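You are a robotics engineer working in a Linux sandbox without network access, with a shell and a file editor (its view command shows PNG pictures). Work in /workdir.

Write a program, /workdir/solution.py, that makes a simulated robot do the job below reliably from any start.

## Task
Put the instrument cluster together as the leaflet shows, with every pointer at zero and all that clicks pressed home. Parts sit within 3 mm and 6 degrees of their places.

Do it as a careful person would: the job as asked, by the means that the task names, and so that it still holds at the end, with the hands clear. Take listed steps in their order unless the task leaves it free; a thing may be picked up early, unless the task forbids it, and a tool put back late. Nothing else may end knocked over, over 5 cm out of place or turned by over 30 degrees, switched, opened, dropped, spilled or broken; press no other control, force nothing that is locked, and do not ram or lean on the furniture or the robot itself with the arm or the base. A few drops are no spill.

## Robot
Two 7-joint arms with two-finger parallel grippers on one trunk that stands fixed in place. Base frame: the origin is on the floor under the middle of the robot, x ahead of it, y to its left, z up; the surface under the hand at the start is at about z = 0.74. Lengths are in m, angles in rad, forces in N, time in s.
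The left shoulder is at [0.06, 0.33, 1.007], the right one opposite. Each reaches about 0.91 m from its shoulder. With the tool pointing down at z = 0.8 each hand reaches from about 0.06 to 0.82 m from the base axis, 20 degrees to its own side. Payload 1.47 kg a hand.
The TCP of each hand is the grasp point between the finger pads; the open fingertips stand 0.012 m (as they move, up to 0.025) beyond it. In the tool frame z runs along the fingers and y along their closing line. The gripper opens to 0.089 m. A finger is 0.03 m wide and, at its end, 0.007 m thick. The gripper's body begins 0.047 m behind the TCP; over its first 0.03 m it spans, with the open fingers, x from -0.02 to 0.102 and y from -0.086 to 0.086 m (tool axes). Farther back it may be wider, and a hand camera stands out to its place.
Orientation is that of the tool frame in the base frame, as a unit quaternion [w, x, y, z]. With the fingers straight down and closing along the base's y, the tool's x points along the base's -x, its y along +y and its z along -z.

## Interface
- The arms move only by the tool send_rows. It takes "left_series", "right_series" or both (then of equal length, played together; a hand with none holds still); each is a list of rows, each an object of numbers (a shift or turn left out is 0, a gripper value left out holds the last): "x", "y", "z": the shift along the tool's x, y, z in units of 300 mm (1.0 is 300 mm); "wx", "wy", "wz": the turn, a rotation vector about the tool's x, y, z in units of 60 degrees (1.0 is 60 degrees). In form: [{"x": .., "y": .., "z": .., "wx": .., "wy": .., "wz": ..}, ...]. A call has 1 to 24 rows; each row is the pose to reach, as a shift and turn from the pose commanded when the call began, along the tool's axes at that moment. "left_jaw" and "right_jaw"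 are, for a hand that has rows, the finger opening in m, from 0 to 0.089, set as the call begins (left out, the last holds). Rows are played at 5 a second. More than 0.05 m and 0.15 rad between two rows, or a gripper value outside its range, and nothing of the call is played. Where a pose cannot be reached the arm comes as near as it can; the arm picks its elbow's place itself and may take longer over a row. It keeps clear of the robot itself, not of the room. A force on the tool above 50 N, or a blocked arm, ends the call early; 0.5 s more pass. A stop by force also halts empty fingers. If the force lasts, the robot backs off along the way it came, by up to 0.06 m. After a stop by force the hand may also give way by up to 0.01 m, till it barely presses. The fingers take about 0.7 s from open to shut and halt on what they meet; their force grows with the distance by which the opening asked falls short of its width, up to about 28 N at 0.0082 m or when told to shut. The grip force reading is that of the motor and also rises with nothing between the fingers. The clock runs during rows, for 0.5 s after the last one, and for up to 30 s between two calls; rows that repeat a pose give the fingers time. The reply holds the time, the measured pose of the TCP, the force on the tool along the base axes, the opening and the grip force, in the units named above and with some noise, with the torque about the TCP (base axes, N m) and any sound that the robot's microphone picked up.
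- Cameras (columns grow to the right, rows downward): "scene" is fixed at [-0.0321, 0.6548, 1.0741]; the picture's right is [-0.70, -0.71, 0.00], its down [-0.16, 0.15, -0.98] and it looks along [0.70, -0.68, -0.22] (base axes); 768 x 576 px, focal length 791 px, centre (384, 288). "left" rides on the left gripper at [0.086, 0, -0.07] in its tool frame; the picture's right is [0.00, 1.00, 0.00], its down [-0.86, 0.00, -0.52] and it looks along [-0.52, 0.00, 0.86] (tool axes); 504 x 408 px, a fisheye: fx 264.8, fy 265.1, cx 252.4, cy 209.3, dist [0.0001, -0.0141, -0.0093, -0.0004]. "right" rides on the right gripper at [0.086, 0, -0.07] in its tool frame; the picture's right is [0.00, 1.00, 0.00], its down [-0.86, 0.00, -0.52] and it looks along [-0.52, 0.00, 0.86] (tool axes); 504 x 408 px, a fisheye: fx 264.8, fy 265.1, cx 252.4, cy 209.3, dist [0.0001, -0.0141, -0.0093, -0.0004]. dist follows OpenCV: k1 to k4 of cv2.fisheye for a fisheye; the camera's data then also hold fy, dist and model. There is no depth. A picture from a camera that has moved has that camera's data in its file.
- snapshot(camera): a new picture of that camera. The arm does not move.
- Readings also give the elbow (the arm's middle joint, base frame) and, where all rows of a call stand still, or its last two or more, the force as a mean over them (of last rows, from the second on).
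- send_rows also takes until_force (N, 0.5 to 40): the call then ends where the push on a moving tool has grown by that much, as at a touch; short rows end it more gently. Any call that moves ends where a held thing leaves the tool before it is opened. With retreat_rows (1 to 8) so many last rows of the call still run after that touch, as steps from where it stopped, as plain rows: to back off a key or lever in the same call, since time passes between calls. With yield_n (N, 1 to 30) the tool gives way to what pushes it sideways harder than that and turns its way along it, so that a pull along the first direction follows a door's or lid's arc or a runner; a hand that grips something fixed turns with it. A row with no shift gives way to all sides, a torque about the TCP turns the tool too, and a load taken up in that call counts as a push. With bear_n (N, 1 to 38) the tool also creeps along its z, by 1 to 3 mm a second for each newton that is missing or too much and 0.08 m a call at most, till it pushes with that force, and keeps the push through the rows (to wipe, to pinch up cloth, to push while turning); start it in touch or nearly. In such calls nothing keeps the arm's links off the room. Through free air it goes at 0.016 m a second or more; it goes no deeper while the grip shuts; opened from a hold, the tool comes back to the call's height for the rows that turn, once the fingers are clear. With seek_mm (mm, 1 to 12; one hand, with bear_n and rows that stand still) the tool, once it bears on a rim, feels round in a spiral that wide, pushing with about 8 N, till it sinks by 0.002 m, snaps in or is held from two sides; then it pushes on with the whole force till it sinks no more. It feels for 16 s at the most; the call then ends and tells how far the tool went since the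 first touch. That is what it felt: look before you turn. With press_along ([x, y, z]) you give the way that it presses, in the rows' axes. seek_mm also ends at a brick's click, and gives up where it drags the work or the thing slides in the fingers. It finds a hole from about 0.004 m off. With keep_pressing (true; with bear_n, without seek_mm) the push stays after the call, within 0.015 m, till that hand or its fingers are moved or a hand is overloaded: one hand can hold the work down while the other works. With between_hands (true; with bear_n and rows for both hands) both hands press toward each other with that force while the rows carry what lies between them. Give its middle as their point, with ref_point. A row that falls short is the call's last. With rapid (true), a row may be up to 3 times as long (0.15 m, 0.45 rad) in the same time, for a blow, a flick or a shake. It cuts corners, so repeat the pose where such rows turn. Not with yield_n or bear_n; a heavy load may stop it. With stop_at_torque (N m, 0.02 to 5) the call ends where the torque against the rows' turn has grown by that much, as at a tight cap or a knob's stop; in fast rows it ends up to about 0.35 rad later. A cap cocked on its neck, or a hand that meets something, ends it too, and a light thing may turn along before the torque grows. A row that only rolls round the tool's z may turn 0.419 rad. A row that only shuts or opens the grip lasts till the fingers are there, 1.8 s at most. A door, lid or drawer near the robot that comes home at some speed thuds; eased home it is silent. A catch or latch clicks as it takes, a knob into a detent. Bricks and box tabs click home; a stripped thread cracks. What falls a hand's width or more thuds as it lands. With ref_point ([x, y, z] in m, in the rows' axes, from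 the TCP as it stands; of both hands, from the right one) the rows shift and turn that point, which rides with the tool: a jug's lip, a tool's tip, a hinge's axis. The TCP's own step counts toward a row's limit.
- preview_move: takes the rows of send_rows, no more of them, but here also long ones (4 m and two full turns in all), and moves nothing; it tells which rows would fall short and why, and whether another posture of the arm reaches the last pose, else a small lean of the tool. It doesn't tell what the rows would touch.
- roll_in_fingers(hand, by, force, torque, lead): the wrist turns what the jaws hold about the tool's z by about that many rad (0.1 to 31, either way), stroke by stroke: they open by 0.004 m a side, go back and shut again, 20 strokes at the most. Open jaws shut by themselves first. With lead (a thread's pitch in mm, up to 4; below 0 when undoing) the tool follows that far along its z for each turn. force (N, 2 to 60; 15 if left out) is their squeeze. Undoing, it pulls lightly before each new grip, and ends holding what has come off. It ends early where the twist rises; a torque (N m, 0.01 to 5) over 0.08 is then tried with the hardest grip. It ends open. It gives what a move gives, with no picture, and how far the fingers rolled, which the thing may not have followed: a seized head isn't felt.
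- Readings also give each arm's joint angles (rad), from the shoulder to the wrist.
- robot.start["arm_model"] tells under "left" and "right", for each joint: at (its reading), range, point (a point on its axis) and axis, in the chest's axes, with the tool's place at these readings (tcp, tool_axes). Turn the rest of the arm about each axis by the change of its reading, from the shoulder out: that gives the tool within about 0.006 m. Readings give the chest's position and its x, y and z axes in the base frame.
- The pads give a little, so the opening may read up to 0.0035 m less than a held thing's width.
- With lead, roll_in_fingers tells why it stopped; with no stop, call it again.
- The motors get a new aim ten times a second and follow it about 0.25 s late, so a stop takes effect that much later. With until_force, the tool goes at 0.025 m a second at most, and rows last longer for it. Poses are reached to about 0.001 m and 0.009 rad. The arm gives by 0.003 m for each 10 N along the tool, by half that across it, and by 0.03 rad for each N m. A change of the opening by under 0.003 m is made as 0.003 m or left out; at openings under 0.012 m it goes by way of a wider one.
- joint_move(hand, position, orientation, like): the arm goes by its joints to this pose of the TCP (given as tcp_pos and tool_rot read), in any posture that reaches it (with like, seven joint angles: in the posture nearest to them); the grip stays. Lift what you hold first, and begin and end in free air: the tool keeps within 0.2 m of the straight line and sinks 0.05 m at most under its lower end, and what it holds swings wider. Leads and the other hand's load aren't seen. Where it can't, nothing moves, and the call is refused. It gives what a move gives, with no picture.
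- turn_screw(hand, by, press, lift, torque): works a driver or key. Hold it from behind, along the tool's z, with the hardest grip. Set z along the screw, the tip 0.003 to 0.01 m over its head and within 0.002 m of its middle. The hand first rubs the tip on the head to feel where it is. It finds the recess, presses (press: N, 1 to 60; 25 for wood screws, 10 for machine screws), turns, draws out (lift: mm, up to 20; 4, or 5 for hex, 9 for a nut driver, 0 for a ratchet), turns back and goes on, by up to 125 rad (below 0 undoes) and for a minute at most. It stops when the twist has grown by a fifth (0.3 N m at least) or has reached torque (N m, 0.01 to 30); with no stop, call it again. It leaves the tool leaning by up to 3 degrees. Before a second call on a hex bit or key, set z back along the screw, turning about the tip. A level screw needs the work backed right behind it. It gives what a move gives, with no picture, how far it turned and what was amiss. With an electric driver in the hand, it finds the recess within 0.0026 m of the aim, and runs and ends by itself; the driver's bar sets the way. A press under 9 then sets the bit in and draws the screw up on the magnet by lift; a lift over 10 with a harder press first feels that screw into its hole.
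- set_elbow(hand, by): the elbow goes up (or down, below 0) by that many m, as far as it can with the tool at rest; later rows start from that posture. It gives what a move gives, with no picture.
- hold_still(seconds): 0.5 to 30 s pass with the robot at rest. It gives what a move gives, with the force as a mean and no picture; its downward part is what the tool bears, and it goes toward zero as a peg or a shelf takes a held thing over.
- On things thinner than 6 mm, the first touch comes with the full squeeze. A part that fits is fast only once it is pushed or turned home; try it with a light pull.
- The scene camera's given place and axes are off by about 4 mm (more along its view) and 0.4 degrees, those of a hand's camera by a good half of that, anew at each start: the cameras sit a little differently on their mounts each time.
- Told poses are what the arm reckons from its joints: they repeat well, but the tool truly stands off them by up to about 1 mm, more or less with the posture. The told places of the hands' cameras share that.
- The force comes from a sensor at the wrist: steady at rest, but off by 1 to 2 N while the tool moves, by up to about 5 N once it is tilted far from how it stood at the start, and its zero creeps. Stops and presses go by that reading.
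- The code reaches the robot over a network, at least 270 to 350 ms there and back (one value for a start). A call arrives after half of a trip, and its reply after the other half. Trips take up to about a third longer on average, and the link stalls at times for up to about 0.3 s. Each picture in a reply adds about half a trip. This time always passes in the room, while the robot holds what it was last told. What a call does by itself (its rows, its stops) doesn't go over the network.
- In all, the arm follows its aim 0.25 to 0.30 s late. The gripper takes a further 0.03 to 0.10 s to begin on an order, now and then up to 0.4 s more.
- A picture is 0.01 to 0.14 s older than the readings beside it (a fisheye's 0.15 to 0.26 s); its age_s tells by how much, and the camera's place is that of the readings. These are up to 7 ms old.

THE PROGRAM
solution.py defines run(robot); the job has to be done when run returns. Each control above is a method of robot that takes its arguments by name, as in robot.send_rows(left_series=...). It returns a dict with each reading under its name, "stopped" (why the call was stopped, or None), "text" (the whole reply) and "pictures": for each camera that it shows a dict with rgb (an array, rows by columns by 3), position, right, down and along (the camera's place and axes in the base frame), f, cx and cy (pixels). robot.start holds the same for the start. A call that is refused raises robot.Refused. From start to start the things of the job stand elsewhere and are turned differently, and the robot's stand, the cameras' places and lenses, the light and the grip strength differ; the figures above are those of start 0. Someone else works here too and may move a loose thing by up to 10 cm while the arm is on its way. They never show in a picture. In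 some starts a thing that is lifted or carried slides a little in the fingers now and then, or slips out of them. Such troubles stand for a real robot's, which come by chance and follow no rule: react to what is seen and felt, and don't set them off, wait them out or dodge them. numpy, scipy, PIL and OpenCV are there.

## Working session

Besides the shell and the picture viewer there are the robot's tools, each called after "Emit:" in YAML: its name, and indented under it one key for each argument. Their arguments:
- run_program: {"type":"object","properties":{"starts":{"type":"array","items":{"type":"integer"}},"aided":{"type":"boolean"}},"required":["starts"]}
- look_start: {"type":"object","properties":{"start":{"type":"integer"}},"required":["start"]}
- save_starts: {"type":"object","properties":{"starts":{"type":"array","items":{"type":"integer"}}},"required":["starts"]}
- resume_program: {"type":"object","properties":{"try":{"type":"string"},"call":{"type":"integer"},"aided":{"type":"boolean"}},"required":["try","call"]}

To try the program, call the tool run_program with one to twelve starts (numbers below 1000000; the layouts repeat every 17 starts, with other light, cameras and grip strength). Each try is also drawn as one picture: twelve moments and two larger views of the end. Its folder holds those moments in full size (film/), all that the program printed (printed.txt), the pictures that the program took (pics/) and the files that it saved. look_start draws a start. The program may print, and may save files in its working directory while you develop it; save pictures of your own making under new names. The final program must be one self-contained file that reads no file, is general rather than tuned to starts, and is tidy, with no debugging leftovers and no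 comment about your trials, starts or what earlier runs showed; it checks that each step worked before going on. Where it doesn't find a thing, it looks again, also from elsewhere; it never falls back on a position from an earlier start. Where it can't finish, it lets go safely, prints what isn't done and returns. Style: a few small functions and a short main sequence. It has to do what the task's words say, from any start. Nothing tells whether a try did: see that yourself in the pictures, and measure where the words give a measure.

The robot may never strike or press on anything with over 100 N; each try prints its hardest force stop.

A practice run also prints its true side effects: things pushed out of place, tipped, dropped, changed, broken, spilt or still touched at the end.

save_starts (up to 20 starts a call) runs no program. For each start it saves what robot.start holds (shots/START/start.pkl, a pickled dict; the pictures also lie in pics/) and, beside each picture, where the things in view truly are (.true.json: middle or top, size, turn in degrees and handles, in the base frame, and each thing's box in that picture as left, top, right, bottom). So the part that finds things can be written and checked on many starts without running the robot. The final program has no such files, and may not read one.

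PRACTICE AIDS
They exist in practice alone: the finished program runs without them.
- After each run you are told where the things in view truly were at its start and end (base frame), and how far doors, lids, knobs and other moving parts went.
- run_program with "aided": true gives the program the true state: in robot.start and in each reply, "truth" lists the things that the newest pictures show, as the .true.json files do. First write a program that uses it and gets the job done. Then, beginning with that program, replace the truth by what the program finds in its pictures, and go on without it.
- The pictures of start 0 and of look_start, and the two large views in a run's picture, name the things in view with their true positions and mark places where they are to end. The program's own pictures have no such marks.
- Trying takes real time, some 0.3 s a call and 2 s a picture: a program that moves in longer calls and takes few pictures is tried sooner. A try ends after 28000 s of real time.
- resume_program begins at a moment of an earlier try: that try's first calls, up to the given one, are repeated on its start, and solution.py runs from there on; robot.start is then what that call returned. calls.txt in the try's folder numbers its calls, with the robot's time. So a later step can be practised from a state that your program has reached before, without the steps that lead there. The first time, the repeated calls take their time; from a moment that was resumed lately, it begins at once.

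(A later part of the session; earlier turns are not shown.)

View /workdir/shots/0/pics/000_scene.png

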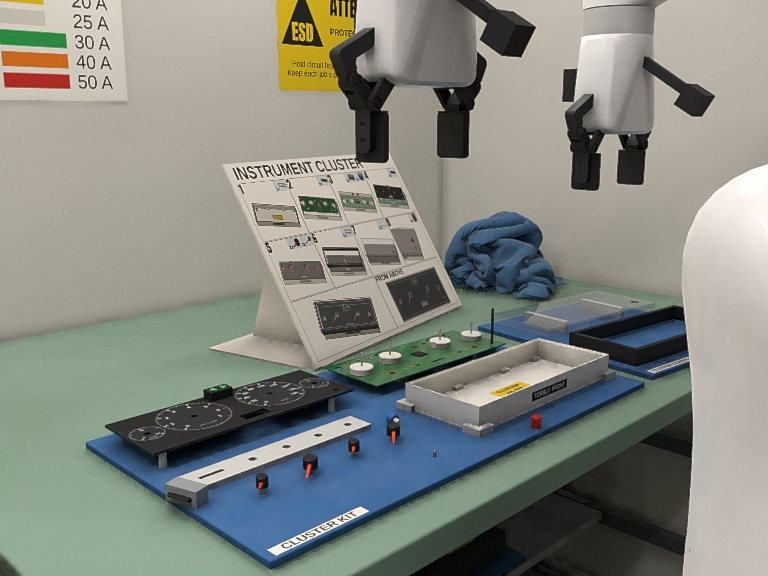

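```bash
cd /workdir; python3 -c "
import json
for s in range(17):
    T={}
    print('--- start',s)
    seen=set()
    for c in ['scene','left','right']:
        for t in json.load(open(f'shots/{s}/pics/000_{c}.true.json'))['things']:
            k=(t['name'],tuple(t['centre']))
            if k in seen: continue
            seen.add(k)
            print('  ',t['name'],t['centre'],t['size'],t['yaw'],t['tilt'],t['foot_top_z'], {a:b for a,b in t.items() if a not in ('name','centre','size','yaw','tilt','foot_top_z','box')} or '')
"
```

```text
--- start 0
   cluster circuit board [0.653, -0.08, 0.786] [0.248, 0.096, 0.052] -90.0 0 [0.76, 0.812] 
   dial plate [0.653, 0.205, 0.763] [0.248, 0.096, 0.03] -90.0 0 [0.748, 0.778] 
   blue dial lamp [0.532, 0.091, 0.754] [0.012, 0.012, 0.019] -98.0 90 [0.747, 0.761] 
   blue dial lamp [0.734, 0.271, 0.746] [0.012, 0.012, 0.019] -10.0 90 [0.739, 0.753] 
   mileage display [0.534, 0.339, 0.756] [0.034, 0.016, 0.02] 18.0 90 [0.748, 0.764] 
   long orange pointer [0.494, 0.129, 0.759] [0.032, 0.032, 0.01] -90.0 0 [0.754, 0.764] 
   long orange pointer [0.494, 0.237, 0.759] [0.032, 0.032, 0.01] -90.0 0 [0.754, 0.764] 
   short orange pointer [0.5, 0.177, 0.759] [0.017, 0.017, 0.01] -90.0 0 [0.754, 0.764] 
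   short orange pointer [0.5, 0.285, 0.759] [0.017, 0.017, 0.01] -90.0 0 [0.754, 0.764] 
   black cluster hood [0.487, -0.408, 0.759] [0.262, 0.11, 0.023] -96.0 0 [0.748, 0.771] 
   clear cluster lens [0.634, -0.424, 0.763] [0.268, 0.116, 0.012] -96.0 0 [0.757, 0.768] 
   red trip button [0.42, -0.009, 0.754] [0.011, 0.011, 0.013] -32.0 0 [0.748, 0.761] 
   cluster housing [0.503, -0.08, 0.763] [0.256, 0.104, 0.03] -90.0 0 [0.748, 0.778] 
   wide blue kit board [0.565, 0.058, 0.75] [0.57, 0.31, 0.02] -90.0 0 [0.74, 0.76] 
   small blue kit board [0.554, -0.415, 0.753] [0.286, 0.31, 0.026] -96.0 0 [0.74, 0.766] 
--- start 1
   cluster circuit board [0.653, 0.02, 0.786] [0.248, 0.096, 0.052] -90.0 0 [0.76, 0.812] 
   dial plate [0.727, 0.319, 0.759] [0.248, 0.096, 0.03] 1.0 2 [0.739, 0.779] 
   blue dial lamp [0.553, 0.2, 0.754] [0.012, 0.012, 0.019] 11.0 90 [0.748, 0.76] 
   blue dial lamp [0.528, 0.296, 0.754] [0.012, 0.012, 0.019] -91.0 90 [0.748, 0.76] 
   blue dial lamp [0.446, 0.245, 0.754] [0.012, 0.012, 0.019] -42.0 90 [0.748, 0.76] 
   blue dial lamp [0.413, 0.266, 0.754] [0.012, 0.012, 0.019] -146.0 90 [0.748, 0.76] 
   mileage display [0.601, 0.409, 0.756] [0.034, 0.016, 0.02] -105.0 90 [0.748, 0.764] 
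   long orange pointer [0.494, 0.229, 0.759] [0.032, 0.032, 0.01] -90.0 0 [0.754, 0.764] 
   long orange pointer [0.494, 0.337, 0.759] [0.032, 0.032, 0.01] -90.0 0 [0.754, 0.764] 
   short orange pointer [0.5, 0.277, 0.759] [0.017, 0.017, 0.01] -90.0 0 [0.754, 0.764] 
   short orange pointer [0.5, 0.385, 0.759] [0.017, 0.017, 0.01] -90.0 0 [0.754, 0.764] 
   black cluster hood [0.504, -0.302, 0.759] [0.262, 0.11, 0.023] -97.0 0 [0.748, 0.771] 
   clear cluster lens [0.651, -0.32, 0.763] [0.268, 0.116, 0.012] -97.0 0 [0.757, 0.768] 
   red trip button [0.404, 0.079, 0.746] [0.011, 0.011, 0.013] 120.0 0 [0.74, 0.753] 
   wide blue kit board [0.565, 0.158, 0.75] [0.57, 0.31, 0.02] -90.0 0 [0.74, 0.76] 
   cluster housing [0.503, 0.02, 0.763] [0.256, 0.104, 0.03] -90.0 0 [0.748, 0.778] 
--- start 2
   cluster circuit board [0.703, -0.03, 0.786] [0.248, 0.096, 0.052] -90.0 0 [0.76, 0.812] 
   dial plate [0.75, 0.304, 0.759] [0.248, 0.096, 0.03] 15.0 2 [0.739, 0.779] 
   blue dial lamp [0.582, 0.306, 0.754] [0.012, 0.012, 0.019] -21.0 90 [0.747, 0.761] 
   blue dial lamp [0.481, 0.053, 0.754] [0.012, 0.012, 0.019] -37.0 90 [0.747, 0.761] 
   blue dial lamp [0.484, 0.154, 0.754] [0.012, 0.012, 0.019] -111.0 90 [0.747, 0.761] 
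   blue dial lamp [0.427, 0.247, 0.746] [0.012, 0.012, 0.019] -124.0 90 [0.738, 0.754] 
   mileage display [0.505, 0.378, 0.756] [0.034, 0.016, 0.02] -51.0 90 [0.748, 0.764] 
   long orange pointer [0.544, 0.179, 0.759] [0.032, 0.032, 0.01] -90.0 0 [0.754, 0.764] 
   long orange pointer [0.544, 0.287, 0.759] [0.032, 0.032, 0.01] -90.0 0 [0.754, 0.764] 
   short orange pointer [0.55, 0.227, 0.759] [0.017, 0.017, 0.01] -90.0 0 [0.754, 0.764] 
   short orange pointer [0.55, 0.335, 0.759] [0.017, 0.017, 0.01] -90.0 0 [0.754, 0.764] 
   black cluster hood [0.545, -0.377, 0.759] [0.262, 0.11, 0.023] -80.0 0 [0.748, 0.771] 
   clear cluster lens [0.691, -0.352, 0.763] [0.268, 0.116, 0.012] -80.0 0 [0.757, 0.768] 
   red trip button [0.627, 0.141, 0.754] [0.011, 0.011, 0.013] 156.0 0 [0.748, 0.761] 
   cluster housing [0.553, -0.03, 0.763] [0.256, 0.104, 0.03] -90.0 0 [0.748, 0.778] 
   wide blue kit board [0.615, 0.108, 0.75] [0.57, 0.31, 0.02] -90.0 0 [0.74, 0.76] 
--- start 3
   cluster circuit board [0.603, 0.02, 0.786] [0.248, 0.096, 0.052] -90.0 0 [0.76, 0.812] 
   dial plate [0.603, 0.305, 0.763] [0.248, 0.096, 0.03] -90.0 0 [0.748, 0.778] 
   blue dial lamp [0.486, 0.197, 0.754] [0.012, 0.012, 0.019] -3.0 90 [0.748, 0.76] 
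   blue dial lamp [0.706, 0.236, 0.746] [0.012, 0.012, 0.019] -56.0 90 [0.74, 0.752] 
   blue dial lamp [0.534, 0.293, 0.754] [0.012, 0.012, 0.019] -40.0 90 [0.748, 0.76] 
   blue dial lamp [0.53, 0.054, 0.754] [0.012, 0.012, 0.019] 32.0 90 [0.748, 0.76] 
   mileage display [0.416, 0.402, 0.756] [0.034, 0.016, 0.02] -61.0 90 [0.748, 0.764] 
   long orange pointer [0.444, 0.229, 0.759] [0.032, 0.032, 0.01] -90.0 0 [0.754, 0.764] 
   long orange pointer [0.444, 0.337, 0.759] [0.032, 0.032, 0.01] -90.0 0 [0.754, 0.764] 
   short orange pointer [0.45, 0.277, 0.759] [0.017, 0.017, 0.01] -90.0 0 [0.754, 0.764] 
   short orange pointer [0.45, 0.385, 0.759] [0.017, 0.017, 0.01] -90.0 0 [0.754, 0.764] 
   black cluster hood [0.447, -0.323, 0.759] [0.262, 0.11, 0.023] -86.0 0 [0.748, 0.771] 
   clear cluster lens [0.594, -0.313, 0.763] [0.268, 0.116, 0.012] -86.0 0 [0.757, 0.768] 
   red trip button [0.68, 0.147, 0.746] [0.011, 0.011, 0.013] -93.0 0 [0.74, 0.753] 
   wide blue kit board [0.515, 0.158, 0.75] [0.57, 0.31, 0.02] -90.0 0 [0.74, 0.76] 
   cluster housing [0.453, 0.02, 0.763] [0.256, 0.104, 0.03] -90.0 0 [0.748, 0.778] 
--- start 4
   cluster circuit board [0.703, 0.02, 0.786] [0.248, 0.096, 0.052] -90.0 0 [0.76, 0.812] 
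   dial plate [0.703, 0.305, 0.763] [0.248, 0.096, 0.03] -90.0 0 [0.748, 0.778] 
   blue dial lamp [0.476, 0.053, 0.754] [0.012, 0.012, 0.019] -38.0 90 [0.748, 0.76] 
   blue dial lamp [0.478, 0.093, 0.754] [0.012, 0.012, 0.019] -58.0 90 [0.748, 0.76] 
   blue dial lamp [0.485, 0.311, 0.754] [0.012, 0.012, 0.019] -98.0 90 [0.748, 0.76] 
   blue dial lamp [0.798, 0.331, 0.746] [0.012, 0.012, 0.019] -56.0 90 [0.74, 0.752] 
   mileage display [0.474, 0.391, 0.756] [0.034, 0.016, 0.02] 120.0 90 [0.748, 0.764] 
   long orange pointer [0.544, 0.229, 0.759] [0.032, 0.032, 0.01] -90.0 0 [0.754, 0.764] 
   long orange pointer [0.544, 0.337, 0.759] [0.032, 0.032, 0.01] -90.0 0 [0.754, 0.764] 
   short orange pointer [0.55, 0.277, 0.759] [0.017, 0.017, 0.01] -90.0 0 [0.754, 0.764] 
   short orange pointer [0.55, 0.385, 0.759] [0.017, 0.017, 0.01] -90.0 0 [0.754, 0.764] 
   black cluster hood [0.543, -0.327, 0.759] [0.262, 0.11, 0.023] -81.0 0 [0.748, 0.771] 
   clear cluster lens [0.69, -0.305, 0.763] [0.268, 0.116, 0.012] -81.0 0 [0.757, 0.768] 
   red trip button [0.619, 0.177, 0.754] [0.011, 0.011, 0.013] 83.0 0 [0.748, 0.761] 
   cluster housing [0.553, 0.02, 0.763] [0.256, 0.104, 0.03] -90.0 0 [0.748, 0.778] 
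   wide blue kit board [0.615, 0.158, 0.75] [0.57, 0.31, 0.02] -90.0 0 [0.74, 0.76] 
--- start 5
   cluster circuit board [0.603, 0.02, 0.786] [0.248, 0.096, 0.052] -90.0 0 [0.76, 0.812] 
   dial plate [0.603, 0.305, 0.763] [0.248, 0.096, 0.03] -90.0 0 [0.748, 0.778] 
   blue dial lamp [0.73, 0.283, 0.746] [0.012, 0.012, 0.019] 31.0 90 [0.74, 0.752] 
   blue dial lamp [0.474, 0.171, 0.754] [0.012, 0.012, 0.019] -160.0 90 [0.748, 0.76] 
   blue dial lamp [0.698, 0.108, 0.746] [0.012, 0.012, 0.019] -13.0 90 [0.74, 0.752] 
   blue dial lamp [0.681, 0.237, 0.746] [0.012, 0.012, 0.019] 9.0 90 [0.74, 0.752] 
   mileage display [0.424, 0.42, 0.756] [0.034, 0.016, 0.02] -160.0 90 [0.748, 0.764] 
   long orange pointer [0.444, 0.229, 0.759] [0.032, 0.032, 0.01] -90.0 0 [0.754, 0.764] 
   long orange pointer [0.444, 0.337, 0.759] [0.032, 0.032, 0.01] -90.0 0 [0.754, 0.764] 
   short orange pointer [0.45, 0.277, 0.759] [0.017, 0.017, 0.01] -90.0 0 [0.754, 0.764] 
   short orange pointer [0.45, 0.385, 0.759] [0.017, 0.017, 0.01] -90.0 0 [0.754, 0.764] 
   black cluster hood [0.416, -0.316, 0.759] [0.262, 0.11, 0.023] -87.0 0 [0.748, 0.771] 
   clear cluster lens [0.618, -0.308, 0.763] [0.268, 0.116, 0.012] -89.0 0 [0.757, 0.768] 
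   red trip button [0.385, 0.286, 0.754] [0.011, 0.011, 0.013] 159.0 0 [0.748, 0.761] 
   cluster housing [0.453, 0.02, 0.763] [0.256, 0.104, 0.03] -90.0 0 [0.748, 0.778] 
   small blue kit board [0.538, -0.309, 0.753] [0.286, 0.31, 0.026] -89.0 0 [0.74, 0.766] 
--- start 6
   cluster circuit board [0.553, -0.08, 0.786] [0.248, 0.096, 0.052] -90.0 0 [0.76, 0.812] 
   dial plate [0.606, 0.267, 0.759] [0.248, 0.096, 0.03] 42.0 2 [0.739, 0.779] 
   blue dial lamp [0.648, -0.036, 0.746] [0.012, 0.012, 0.019] 150.0 90 [0.74, 0.752] 
   blue dial lamp [0.351, 0.262, 0.754] [0.012, 0.012, 0.019] 19.0 90 [0.748, 0.76] 
   blue dial lamp [0.315, 0.168, 0.754] [0.012, 0.012, 0.019] -71.0 90 [0.748, 0.76] 
   blue dial lamp [0.633, 0.082, 0.746] [0.012, 0.012, 0.019] 62.0 90 [0.74, 0.752] 
   mileage display [0.397, 0.317, 0.756] [0.034, 0.016, 0.02] -164.0 90 [0.748, 0.764] 
   long orange pointer [0.394, 0.129, 0.759] [0.032, 0.032, 0.01] -90.0 0 [0.754, 0.764] 
   long orange pointer [0.394, 0.237, 0.759] [0.032, 0.032, 0.01] -90.0 0 [0.754, 0.764] 
   short orange pointer [0.4, 0.177, 0.759] [0.017, 0.017, 0.01] -90.0 0 [0.754, 0.764] 
   short orange pointer [0.4, 0.285, 0.759] [0.017, 0.017, 0.01] -90.0 0 [0.754, 0.764] 
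   black cluster hood [0.334, -0.46, 0.758] [0.262, 0.11, 0.023] 87.0 4 [0.74, 0.776] 
   clear cluster lens [0.545, -0.385, 0.763] [0.268, 0.116, 0.012] -90.0 0 [0.757, 0.768] 
   red trip button [0.34, 0.083, 0.754] [0.011, 0.011, 0.013] 104.0 0 [0.748, 0.761] 
   wide blue kit board [0.465, 0.058, 0.75] [0.57, 0.31, 0.02] -90.0 0 [0.74, 0.76] 
   cluster housing [0.403, -0.08, 0.763] [0.256, 0.104, 0.03] -90.0 0 [0.748, 0.778] 
--- start 7
   cluster circuit board [0.603, -0.08, 0.786] [0.248, 0.096, 0.052] -90.0 0 [0.76, 0.812] 
   dial plate [0.684, 0.259, 0.759] [0.248, 0.096, 0.03] 20.0 2 [0.739, 0.779] 
   blue dial lamp [0.372, 0.037, 0.754] [0.012, 0.012, 0.019] -124.0 90 [0.747, 0.761] 
   blue dial lamp [0.648, 0.112, 0.754] [0.012, 0.012, 0.019] -91.0 90 [0.747, 0.761] 
   blue dial lamp [0.37, 0.085, 0.754] [0.012, 0.012, 0.019] -8.0 90 [0.746, 0.762] 
   blue dial lamp [0.413, 0.289, 0.754] [0.012, 0.012, 0.019] 3.0 90 [0.747, 0.761] 
   mileage display [0.465, 0.349, 0.754] [0.034, 0.016, 0.02] -112.0 97 [0.74, 0.769] 
   long orange pointer [0.444, 0.129, 0.759] [0.032, 0.032, 0.01] -90.0 0 [0.754, 0.764] 
   long orange pointer [0.444, 0.237, 0.759] [0.032, 0.032, 0.01] -90.0 0 [0.754, 0.764] 
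   short orange pointer [0.45, 0.177, 0.759] [0.017, 0.017, 0.01] -90.0 0 [0.754, 0.764] 
   short orange pointer [0.45, 0.285, 0.759] [0.017, 0.017, 0.01] -90.0 0 [0.754, 0.764] 
   black cluster hood [0.424, -0.519, 0.759] [0.262, 0.11, 0.023] 88.0 0 [0.748, 0.771] 
   clear cluster lens [0.593, -0.403, 0.763] [0.268, 0.116, 0.012] -81.0 0 [0.757, 0.768] 
   red trip button [0.494, 0.102, 0.754] [0.011, 0.011, 0.013] 171.0 0 [0.748, 0.761] 
   cluster housing [0.453, -0.08, 0.763] [0.256, 0.104, 0.03] -90.0 0 [0.748, 0.778] 
   wide blue kit board [0.515, 0.058, 0.75] [0.57, 0.31, 0.02] -90.0 0 [0.74, 0.76] 
--- start 8
   cluster circuit board [0.603, -0.03, 0.786] [0.248, 0.096, 0.052] -90.0 0 [0.76, 0.812] 
   dial plate [0.626, 0.278, 0.759] [0.248, 0.096, 0.03] 77.0 2 [0.739, 0.779] 
   blue dial lamp [0.391, 0.218, 0.754] [0.012, 0.012, 0.019] 70.0 90 [0.748, 0.76] 
   blue dial lamp [0.378, 0.084, 0.754] [0.012, 0.012, 0.019] 21.0 90 [0.748, 0.76] 
   blue dial lamp [0.566, 0.116, 0.754] [0.012, 0.012, 0.019] -78.0 90 [0.748, 0.76] 
   blue dial lamp [0.481, 0.293, 0.755] [0.012, 0.012, 0.019] 151.0 80 [0.747, 0.762] 
   mileage display [0.37, 0.354, 0.756] [0.034, 0.016, 0.02] 145.0 90 [0.748, 0.764] 
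   long orange pointer [0.444, 0.179, 0.759] [0.032, 0.032, 0.01] -90.0 0 [0.754, 0.764] 
   long orange pointer [0.444, 0.287, 0.759] [0.032, 0.032, 0.01] -90.0 0 [0.754, 0.764] 
   short orange pointer [0.45, 0.227, 0.759] [0.017, 0.017, 0.01] -90.0 0 [0.754, 0.764] 
   short orange pointer [0.45, 0.335, 0.759] [0.017, 0.017, 0.01] -90.0 0 [0.754, 0.764] 
   black cluster hood [0.385, -0.37, 0.759] [0.262, 0.11, 0.023] 85.0 0 [0.748, 0.771] 
   clear cluster lens [0.607, -0.379, 0.763] [0.268, 0.116, 0.012] -95.0 0 [0.757, 0.768] 
   red trip button [0.364, 0.265, 0.754] [0.011, 0.011, 0.013] -31.0 0 [0.748, 0.761] 
   cluster housing [0.453, -0.03, 0.763] [0.256, 0.104, 0.03] -90.0 0 [0.748, 0.778] 
   wide blue kit board [0.515, 0.108, 0.75] [0.57, 0.31, 0.02] -90.0 0 [0.74, 0.76] 
--- start 9
   cluster circuit board [0.653, -0.08, 0.786] [0.248, 0.096, 0.052] -90.0 0 [0.76, 0.812] 
   dial plate [0.653, 0.205, 0.763] [0.248, 0.096, 0.03] -90.0 0 [0.748, 0.778] 
   blue dial lamp [0.734, 0.101, 0.746] [0.012, 0.012, 0.019] -128.0 90 [0.74, 0.752] 
   blue dial lamp [0.43, 0.086, 0.754] [0.012, 0.012, 0.019] -29.0 90 [0.748, 0.76] 
   blue dial lamp [0.747, 0.042, 0.746] [0.012, 0.012, 0.019] -18.0 90 [0.74, 0.752] 
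   blue dial lamp [0.734, 0.131, 0.746] [0.012, 0.012, 0.019] -4.0 90 [0.74, 0.752] 
   mileage display [0.448, 0.354, 0.748] [0.034, 0.016, 0.02] 173.0 90 [0.74, 0.756] 
   long orange pointer [0.494, 0.129, 0.759] [0.032, 0.032, 0.01] -90.0 0 [0.754, 0.764] 
   long orange pointer [0.494, 0.237, 0.759] [0.032, 0.032, 0.01] -90.0 0 [0.754, 0.764] 
   short orange pointer [0.5, 0.177, 0.759] [0.017, 0.017, 0.01] -90.0 0 [0.754, 0.764] 
   short orange pointer [0.5, 0.285, 0.759] [0.017, 0.017, 0.01] -90.0 0 [0.754, 0.764] 
   black cluster hood [0.479, -0.436, 0.759] [0.262, 0.11, 0.023] 99.0 0 [0.748, 0.771] 
   clear cluster lens [0.655, -0.405, 0.763] [0.268, 0.116, 0.012] -94.0 0 [0.757, 0.768] 
   red trip button [0.427, -0.004, 0.754] [0.011, 0.011, 0.013] -1.0 0 [0.748, 0.761] 
   cluster housing [0.503, -0.08, 0.763] [0.256, 0.104, 0.03] -90.0 0 [0.748, 0.778] 
   small blue kit board [0.575, -0.4, 0.753] [0.286, 0.31, 0.026] -94.0 0 [0.74, 0.766] 
--- start 10
   cluster circuit board [0.703, 0.07, 0.786] [0.248, 0.096, 0.052] -90.0 0 [0.76, 0.812] 
   dial plate [0.764, 0.42, 0.759] [0.248, 0.096, 0.03] -173.0 2 [0.739, 0.779] 
   blue dial lamp [0.795, 0.326, 0.746] [0.012, 0.012, 0.019] 28.0 90 [0.74, 0.752] 
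   blue dial lamp [0.792, 0.243, 0.746] [0.012, 0.012, 0.019] -12.0 90 [0.74, 0.752] 
   blue dial lamp [0.794, 0.187, 0.746] [0.012, 0.012, 0.019] 93.0 90 [0.74, 0.752] 
   blue dial lamp [0.634, 0.28, 0.754] [0.012, 0.012, 0.019] -75.0 90 [0.748, 0.76] 
   mileage display [0.605, 0.45, 0.76] [0.034, 0.016, 0.02] -90.0 0 [0.75, 0.769] 
   long orange pointer [0.544, 0.279, 0.759] [0.032, 0.032, 0.01] -90.0 0 [0.754, 0.764] 
   long orange pointer [0.544, 0.387, 0.759] [0.032, 0.032, 0.01] -90.0 0 [0.754, 0.764] 
   short orange pointer [0.55, 0.327, 0.759] [0.017, 0.017, 0.01] -90.0 0 [0.754, 0.764] 
   short orange pointer [0.55, 0.435, 0.759] [0.017, 0.017, 0.01] -90.0 0 [0.754, 0.764] 
   black cluster hood [0.528, -0.28, 0.759] [0.262, 0.11, 0.023] 107.0 0 [0.748, 0.771] 
   clear cluster lens [0.71, -0.246, 0.763] [0.268, 0.116, 0.012] -86.0 0 [0.757, 0.768] 
   red trip button [0.451, 0.365, 0.746] [0.011, 0.011, 0.013] 125.0 0 [0.74, 0.753] 
   wide blue kit board [0.615, 0.208, 0.75] [0.57, 0.31, 0.02] -90.0 0 [0.74, 0.76] 
   cluster housing [0.553, 0.07, 0.763] [0.256, 0.104, 0.03] -90.0 0 [0.748, 0.778] 
--- start 11
   cluster circuit board [0.653, 0.02, 0.786] [0.248, 0.096, 0.052] -90.0 0 [0.76, 0.812] 
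   dial plate [0.657, 0.387, 0.759] [0.248, 0.096, 0.03] 105.0 2 [0.739, 0.779] 
   blue dial lamp [0.515, 0.169, 0.754] [0.012, 0.012, 0.019] -94.0 90 [0.747, 0.761] 
   blue dial lamp [0.424, 0.325, 0.754] [0.012, 0.012, 0.019] 1.0 90 [0.747, 0.761] 
   blue dial lamp [0.748, 0.131, 0.746] [0.012, 0.012, 0.019] 62.0 90 [0.74, 0.752] 
   blue dial lamp [0.439, 0.371, 0.754] [0.012, 0.012, 0.019] 40.0 90 [0.747, 0.761] 
   mileage display [0.411, 0.424, 0.756] [0.034, 0.016, 0.02] 141.0 90 [0.748, 0.764] 
   long orange pointer [0.494, 0.229, 0.759] [0.032, 0.032, 0.01] -90.0 0 [0.754, 0.764] 
   long orange pointer [0.494, 0.337, 0.759] [0.032, 0.032, 0.01] -90.0 0 [0.754, 0.764] 
   short orange pointer [0.5, 0.277, 0.759] [0.017, 0.017, 0.01] -90.0 0 [0.754, 0.764] 
   short orange pointer [0.5, 0.385, 0.759] [0.017, 0.017, 0.01] -90.0 0 [0.754, 0.764] 
   black cluster hood [0.516, -0.286, 0.759] [0.262, 0.11, 0.023] -90.0 0 [0.748, 0.771] 
   clear cluster lens [0.664, -0.286, 0.763] [0.268, 0.116, 0.012] -90.0 0 [0.757, 0.768] 
   red trip button [0.734, 0.226, 0.746] [0.011, 0.011, 0.013] 169.0 0 [0.74, 0.753] 
   cluster housing [0.503, 0.02, 0.763] [0.256, 0.104, 0.03] -90.0 0 [0.748, 0.778] 
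   wide blue kit board [0.565, 0.158, 0.75] [0.57, 0.31, 0.02] -90.0 0 [0.74, 0.76] 
--- start 12
   cluster circuit board [0.603, 0.02, 0.786] [0.248, 0.096, 0.052] -90.0 0 [0.76, 0.812] 
   dial plate [0.603, 0.305, 0.763] [0.248, 0.096, 0.03] -90.0 0 [0.748, 0.778] 
   blue dial lamp [0.399, 0.229, 0.754] [0.012, 0.012, 0.019] 170.0 90 [0.748, 0.76] 
   blue dial lamp [0.493, 0.178, 0.754] [0.012, 0.012, 0.019] 36.0 90 [0.748, 0.76] 
   blue dial lamp [0.362, 0.182, 0.754] [0.012, 0.012, 0.019] -9.0 90 [0.748, 0.76] 
   blue dial lamp [0.365, 0.309, 0.754] [0.012, 0.012, 0.019] -60.0 90 [0.748, 0.76] 
   mileage display [0.586, 0.451, 0.749] [0.034, 0.016, 0.02] 179.0 95 [0.74, 0.758] 
   long orange pointer [0.444, 0.229, 0.759] [0.032, 0.032, 0.01] -90.0 0 [0.754, 0.764] 
   long orange pointer [0.444, 0.337, 0.759] [0.032, 0.032, 0.01] -90.0 0 [0.754, 0.764] 
   short orange pointer [0.45, 0.277, 0.759] [0.017, 0.017, 0.01] -90.0 0 [0.754, 0.764] 
   short orange pointer [0.45, 0.385, 0.759] [0.017, 0.017, 0.01] -90.0 0 [0.754, 0.764] 
   black cluster hood [0.403, -0.36, 0.759] [0.262, 0.11, 0.023] -80.0 0 [0.748, 0.771] 
   clear cluster lens [0.597, -0.296, 0.763] [0.268, 0.116, 0.012] -92.0 0 [0.757, 0.768] 
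   red trip button [0.683, 0.354, 0.746] [0.011, 0.011, 0.013] 142.0 0 [0.74, 0.753] 
   cluster housing [0.453, 0.02, 0.763] [0.256, 0.104, 0.03] -90.0 0 [0.748, 0.778] 
   wide blue kit board [0.515, 0.158, 0.75] [0.57, 0.31, 0.02] -90.0 0 [0.74, 0.76] 
--- start 13
   cluster circuit board [0.653, -0.03, 0.786] [0.248, 0.096, 0.052] -90.0 0 [0.76, 0.812] 
   dial plate [0.72, 0.317, 0.759] [0.248, 0.096, 0.03] 44.0 2 [0.739, 0.779] 
   blue dial lamp [0.742, 0.026, 0.746] [0.012, 0.012, 0.019] -3.0 90 [0.74, 0.752] 
   blue dial lamp [0.432, 0.255, 0.754] [0.012, 0.012, 0.019] 32.0 90 [0.747, 0.761] 
   blue dial lamp [0.412, 0.134, 0.754] [0.012, 0.012, 0.019] -73.0 90 [0.747, 0.761] 
   blue dial lamp [0.472, 0.333, 0.754] [0.012, 0.012, 0.019] 17.0 90 [0.747, 0.761] 
   mileage display [0.421, 0.39, 0.756] [0.034, 0.016, 0.02] -92.0 90 [0.748, 0.764] 
   long orange pointer [0.494, 0.179, 0.759] [0.032, 0.032, 0.01] -90.0 0 [0.754, 0.764] 
   long orange pointer [0.494, 0.287, 0.759] [0.032, 0.032, 0.01] -90.0 0 [0.754, 0.764] 
   short orange pointer [0.5, 0.227, 0.759] [0.017, 0.017, 0.01] -90.0 0 [0.754, 0.764] 
   short orange pointer [0.5, 0.335, 0.759] [0.017, 0.017, 0.01] -90.0 0 [0.754, 0.764] 
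   black cluster hood [0.489, -0.448, 0.759] [0.262, 0.11, 0.023] 78.0 0 [0.748, 0.771] 
   clear cluster lens [0.649, -0.358, 0.763] [0.268, 0.116, 0.012] -93.0 0 [0.757, 0.768] 
   red trip button [0.444, 0.124, 0.754] [0.011, 0.011, 0.013] -170.0 0 [0.748, 0.761] 
   cluster housing [0.503, -0.03, 0.763] [0.256, 0.104, 0.03] -90.0 0 [0.748, 0.778] 
   wide blue kit board [0.565, 0.108, 0.75] [0.57, 0.31, 0.02] -90.0 0 [0.74, 0.76] 
--- start 14
   cluster circuit board [0.753, -0.03, 0.786] [0.248, 0.096, 0.052] -90.0 0 [0.76, 0.812] 
   dial plate [0.753, 0.255, 0.763] [0.248, 0.096, 0.03] -90.0 0 [0.748, 0.778] 
   blue dial lamp [0.869, 0.189, 0.746] [0.012, 0.012, 0.019] -82.0 90 [0.74, 0.752] 
   blue dial lamp [0.513, 0.222, 0.754] [0.012, 0.012, 0.019] -38.0 90 [0.747, 0.761] 
   blue dial lamp [0.841, 0.054, 0.746] [0.012, 0.012, 0.019] 172.0 90 [0.74, 0.752] 
   blue dial lamp [0.707, 0.212, 0.754] [0.012, 0.012, 0.019] -171.0 90 [0.746, 0.762] 
   mileage display [0.629, 0.39, 0.756] [0.034, 0.016, 0.02] 86.0 90 [0.748, 0.764] 
   long orange pointer [0.594, 0.179, 0.759] [0.032, 0.032, 0.01] -90.0 0 [0.754, 0.764] 
   long orange pointer [0.594, 0.287, 0.759] [0.032, 0.032, 0.01] -90.0 0 [0.754, 0.764] 
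   short orange pointer [0.6, 0.227, 0.759] [0.017, 0.017, 0.01] -90.0 0 [0.754, 0.764] 
   short orange pointer [0.6, 0.335, 0.759] [0.017, 0.017, 0.01] -90.0 0 [0.754, 0.764] 
   black cluster hood [0.614, -0.398, 0.759] [0.262, 0.11, 0.023] 101.0 0 [0.748, 0.771] 
   clear cluster lens [0.75, -0.373, 0.763] [0.268, 0.116, 0.012] -84.0 0 [0.757, 0.768] 
   red trip button [0.555, 0.329, 0.754] [0.011, 0.011, 0.013] 96.0 0 [0.748, 0.761] 
   wide blue kit board [0.665, 0.108, 0.75] [0.57, 0.31, 0.02] -90.0 0 [0.74, 0.76] 
   cluster housing [0.603, -0.03, 0.763] [0.256, 0.104, 0.03] -90.0 0 [0.748, 0.778] 
--- start 15
   cluster circuit board [0.653, 0.07, 0.786] [0.248, 0.096, 0.052] -90.0 0 [0.76, 0.812] 
   dial plate [0.728, 0.427, 0.759] [0.248, 0.096, 0.03] 176.0 2 [0.739, 0.779] 
   blue dial lamp [0.401, 0.365, 0.746] [0.012, 0.012, 0.019] -70.0 90 [0.74, 0.752] 
   blue dial lamp [0.431, 0.353, 0.754] [0.012, 0.012, 0.019] 24.0 90 [0.748, 0.76] 
   blue dial lamp [0.549, 0.237, 0.754] [0.012, 0.012, 0.019] -17.0 90 [0.748, 0.76] 
   blue dial lamp [0.588, 0.233, 0.754] [0.012, 0.012, 0.019] 39.0 90 [0.748, 0.76] 
   mileage display [0.424, 0.444, 0.756] [0.034, 0.016, 0.02] 145.0 90 [0.748, 0.764] 
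   long orange pointer [0.494, 0.279, 0.759] [0.032, 0.032, 0.01] -90.0 0 [0.754, 0.764] 
   long orange pointer [0.494, 0.387, 0.759] [0.032, 0.032, 0.01] -90.0 0 [0.754, 0.764] 
   short orange pointer [0.5, 0.327, 0.759] [0.017, 0.017, 0.01] -90.0 0 [0.754, 0.764] 
   short orange pointer [0.5, 0.435, 0.759] [0.017, 0.017, 0.01] -90.0 0 [0.754, 0.764] 
   black cluster hood [0.494, -0.295, 0.759] [0.262, 0.11, 0.023] -93.0 0 [0.748, 0.771] 
   clear cluster lens [0.671, -0.25, 0.763] [0.268, 0.116, 0.012] -88.0 0 [0.757, 0.768] 
   red trip button [0.456, 0.24, 0.754] [0.011, 0.011, 0.013] 8.0 0 [0.748, 0.761] 
   cluster housing [0.503, 0.07, 0.763] [0.256, 0.104, 0.03] -90.0 0 [0.748, 0.778] 
   wide blue kit board [0.565, 0.208, 0.75] [0.57, 0.31, 0.02] -90.0 0 [0.74, 0.76] 
--- start 16
   cluster circuit board [0.603, -0.03, 0.786] [0.248, 0.096, 0.052] -90.0 0 [0.76, 0.812] 
   dial plate [0.64, 0.34, 0.759] [0.248, 0.096, 0.03] -174.0 2 [0.739, 0.779] 
   blue dial lamp [0.404, 0.333, 0.754] [0.012, 0.012, 0.019] 139.0 90 [0.747, 0.762] 
   blue dial lamp [0.361, 0.148, 0.754] [0.012, 0.012, 0.019] 90.0 90 [0.747, 0.761] 
   blue dial lamp [0.392, 0.212, 0.754] [0.012, 0.012, 0.019] -167.0 90 [0.747, 0.761] 
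   blue dial lamp [0.688, 0.175, 0.746] [0.012, 0.012, 0.019] -50.0 90 [0.74, 0.752] 
   mileage display [0.484, 0.381, 0.756] [0.034, 0.016, 0.02] -123.0 90 [0.748, 0.764] 
   long orange pointer [0.444, 0.179, 0.759] [0.032, 0.032, 0.01] -90.0 0 [0.754, 0.764] 
   long orange pointer [0.444, 0.287, 0.759] [0.032, 0.032, 0.01] -90.0 0 [0.754, 0.764] 
   short orange pointer [0.45, 0.227, 0.759] [0.017, 0.017, 0.01] -90.0 0 [0.754, 0.764] 
   short orange pointer [0.45, 0.335, 0.759] [0.017, 0.017, 0.01] -90.0 0 [0.754, 0.764] 
   black cluster hood [0.446, -0.439, 0.759] [0.262, 0.11, 0.023] 108.0 0 [0.748, 0.771] 
   clear cluster lens [0.623, -0.366, 0.763] [0.268, 0.116, 0.012] -90.0 0 [0.757, 0.768] 
   red trip button [0.365, 0.26, 0.754] [0.011, 0.011, 0.013] 55.0 0 [0.748, 0.761] 
   cluster housing [0.453, -0.03, 0.763] [0.256, 0.104, 0.03] -90.0 0 [0.748, 0.778] 
   wide blue kit board [0.515, 0.108, 0.75] [0.57, 0.31, 0.02] -90.0 0 [0.74, 0.76] 
```

```bash
cd /workdir; mkdir -p v; python3 -c "
from PIL import Image
for name,ss in [('a',[1,2,3,4]),('b',[5,6,7,8]),('c',[9,10,11,12]),('d',[13,14,15,16])]:
    W=Image.new('RGB',(1536,1152))
    for i,s in enumerate(ss):
        W.paste(Image.open(f'shots/{s}/pics/000_scene.png'),((i%2)*768,(i//2)*576))
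    W.save(f'v/scene_{name}.png')
"
```

```text
(no output)
```

View /workdir/v/scene_a.png

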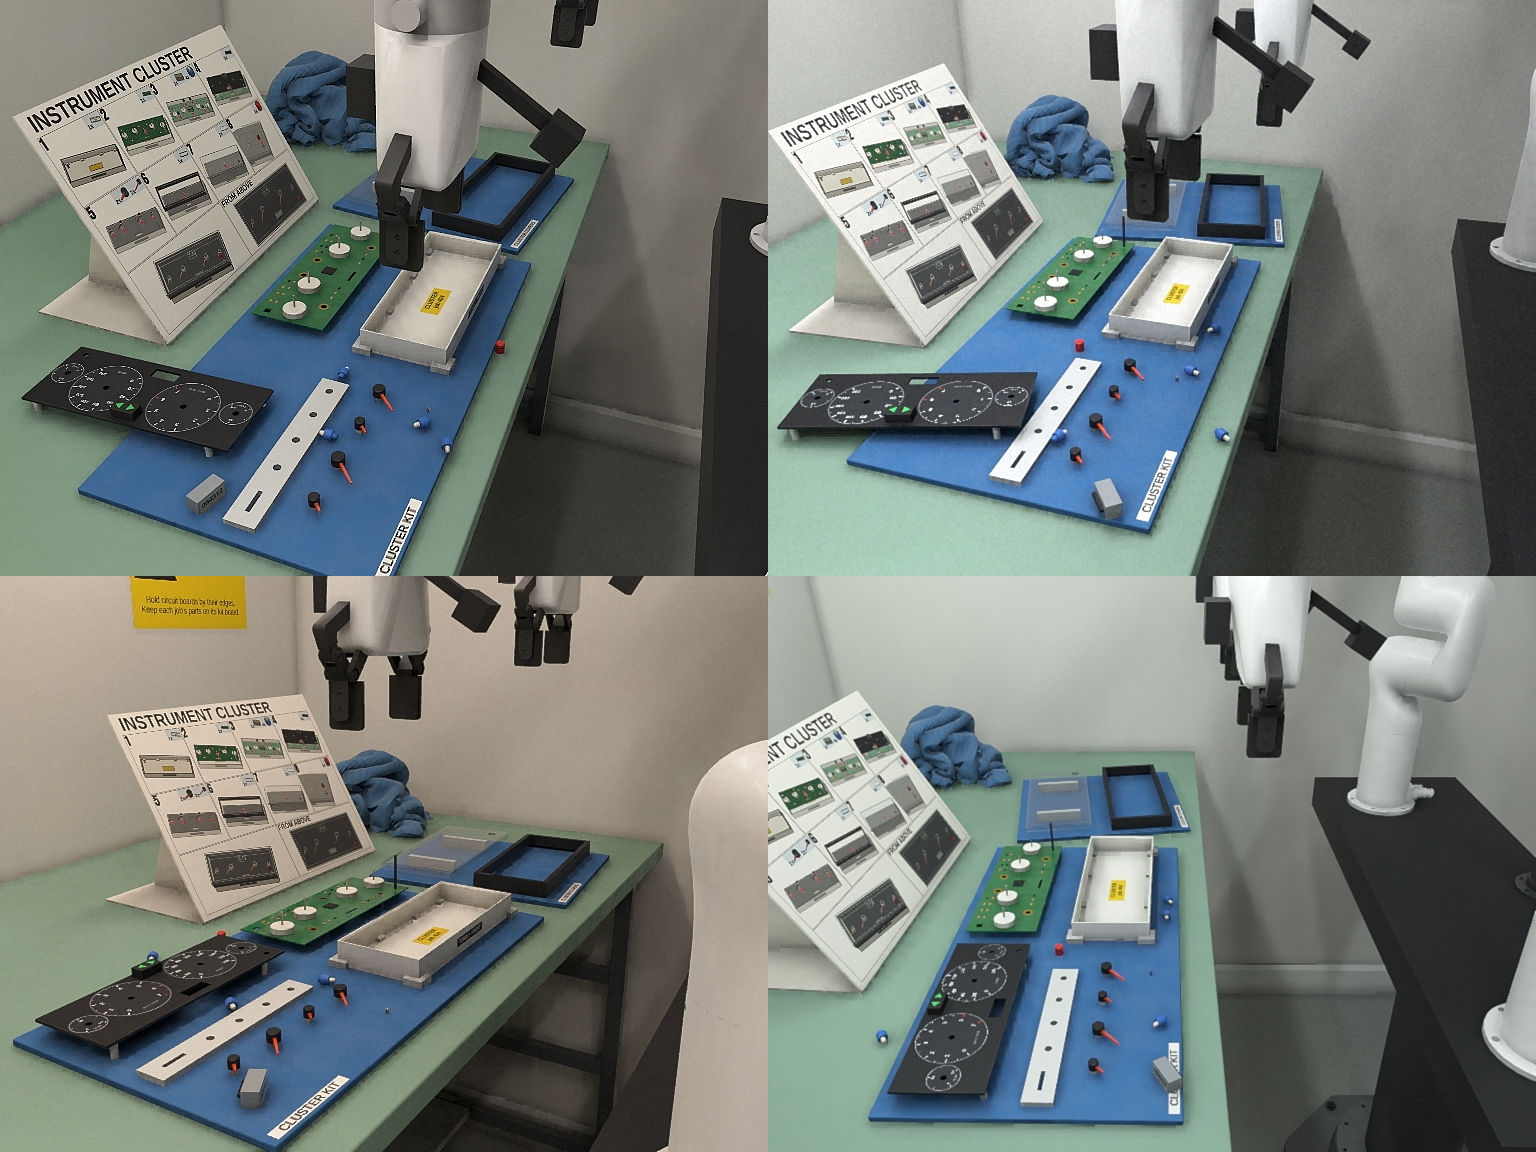

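View /workdir/v/scene_b.png

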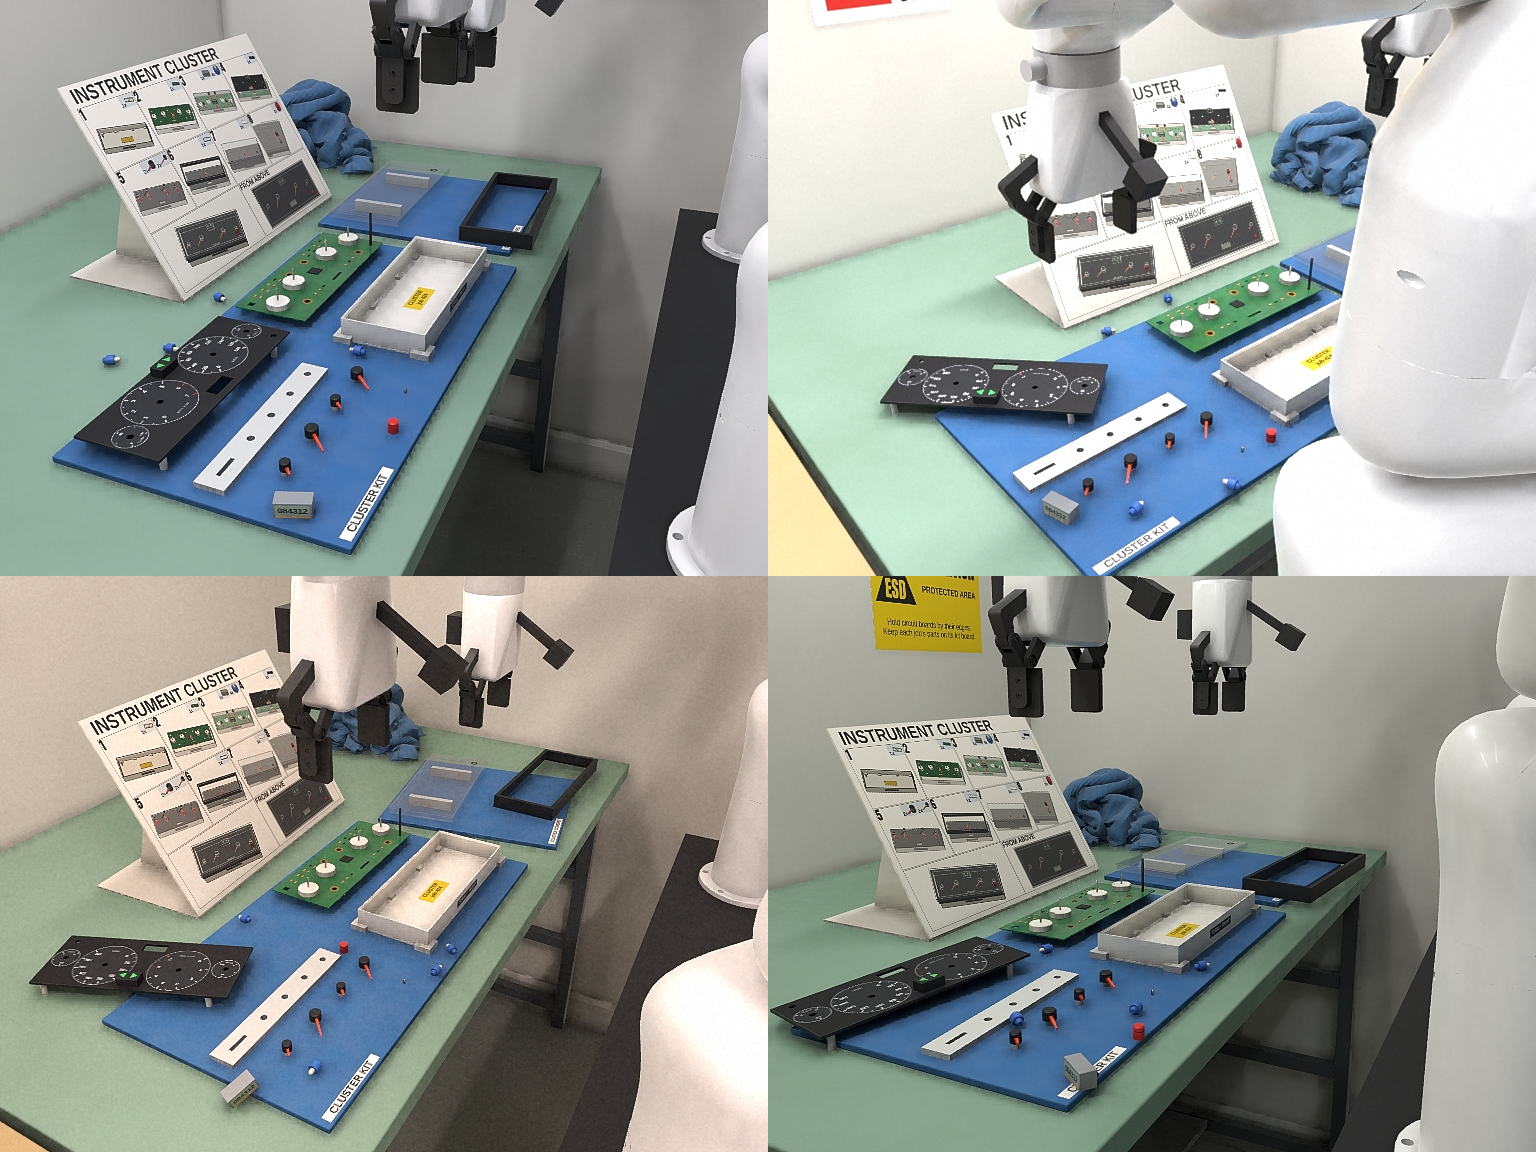

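```bash
cd /workdir
cat > geo.py <<'EOF'
import numpy as np, cv2, json, pickle
from PIL import Image
def loadpic(path):
    p=json.load(open(path.replace('.png','.json')))
    p={k:(np.array(v) if isinstance(v,list) else v) for k,v in p.items()}
    p['rgb']=np.array(Image.open(path).convert('RGB'))
    return p
def camR(p): return np.array([p['right'],p['down'],p['along']],float)
def project(p,P):
    P=np.asarray(P,float); c=(P-p['position'])@camR(p).T
    if 'dist' in p:
        r=np.hypot(c[...,0],c[...,1]); th=np.arctan2(r,c[...,2]); k=p['dist']; t2=th*th
        d=th*(1+t2*(k[0]+t2*(k[1]+t2*(k[2]+t2*k[3]))))/np.maximum(r,1e-12)
        return np.stack([p['cx']+p['f']*c[...,0]*d,p['cy']+p['fy']*c[...,1]*d],-1)
    return np.stack([p['cx']+p['f']*c[...,0]/c[...,2],p['cy']+p['f']*c[...,1]/c[...,2]],-1)
def ray(p,uv):
    uv=np.asarray(uv,float)
    x=(uv[...,0]-p['cx'])/p['f']; y=(uv[...,1]-p['cy'])/p.get('fy',p['f'])
    if 'dist' in p:
        d=np.hypot(x,y); th=d.copy(); k=p['dist']
        for _ in range(12):
            t2=th*th; th=d/(1+t2*(k[0]+t2*(k[1]+t2*(k[2]+t2*k[3]))))
        s=np.sin(th)/np.maximum(d,1e-12); c=np.stack([x*s,y*s,np.cos(th)],-1)
    else:
        c=np.stack([x,y,np.ones_like(x)],-1); c/=np.linalg.norm(c,axis=-1,keepdims=True)
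    return c@camR(p)
def onplane(p,uv,z):
    d=ray(p,uv); t=(z-p['position'][2])/d[...,2]
    return p['position']+d*t[...,None]
def tri(obs):
    A=np.zeros((3,3)); b=np.zeros(3)
    for p,uv in obs:
        d=ray(p,uv); M=np.eye(3)-np.outer(d,d); A+=M; b+=M@p['position']
    X=np.linalg.solve(A,b)
    return X,[float(np.linalg.norm(project(p,X)-uv)) for p,uv in obs]
def warp(p,origin,u,v,w,h,res,interp=cv2.INTER_CUBIC):
    """picture of the plane origin+a*u+b*v, centred, a to the right, b down"""
    a=(np.arange(int(w/res))+.5)*res-w/2; b=(np.arange(int(h/res))+.5)*res-h/2
    P=np.asarray(origin,float)+a[None,:,None]*np.asarray(u,float)+b[:,None,None]*np.asarray(v,float)
    uv=project(p,P).astype(np.float32)
    return cv2.remap(p['rgb'],uv[...,0],uv[...,1],interp)
EOF
python3 -c "
from geo import *
s=loadpic('shots/0/pics/000_scene.png'); r=loadpic('shots/0/pics/000_right.png')
print(onplane(s,[319,368],0.74),onplane(s,[462,305],0.74))
print(onplane(r,[152,320],0.74),onplane(r,[345,293],0.74))
b=onplane(s,[319,368],0.74); d=ray(s,[223,164]); t=(b[1]-s['position'][1])/d[1]; print(s['position']+t*d)
"
```

```text
[0.74034788 0.01669465 0.74      ] [ 0.83092608 -0.38409831  0.74      ]
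[ 0.84455028 -0.38540929  0.74      ] [0.74326766 0.02888017 0.74      ]
[0.94693096 0.01669465 0.99747588]
```

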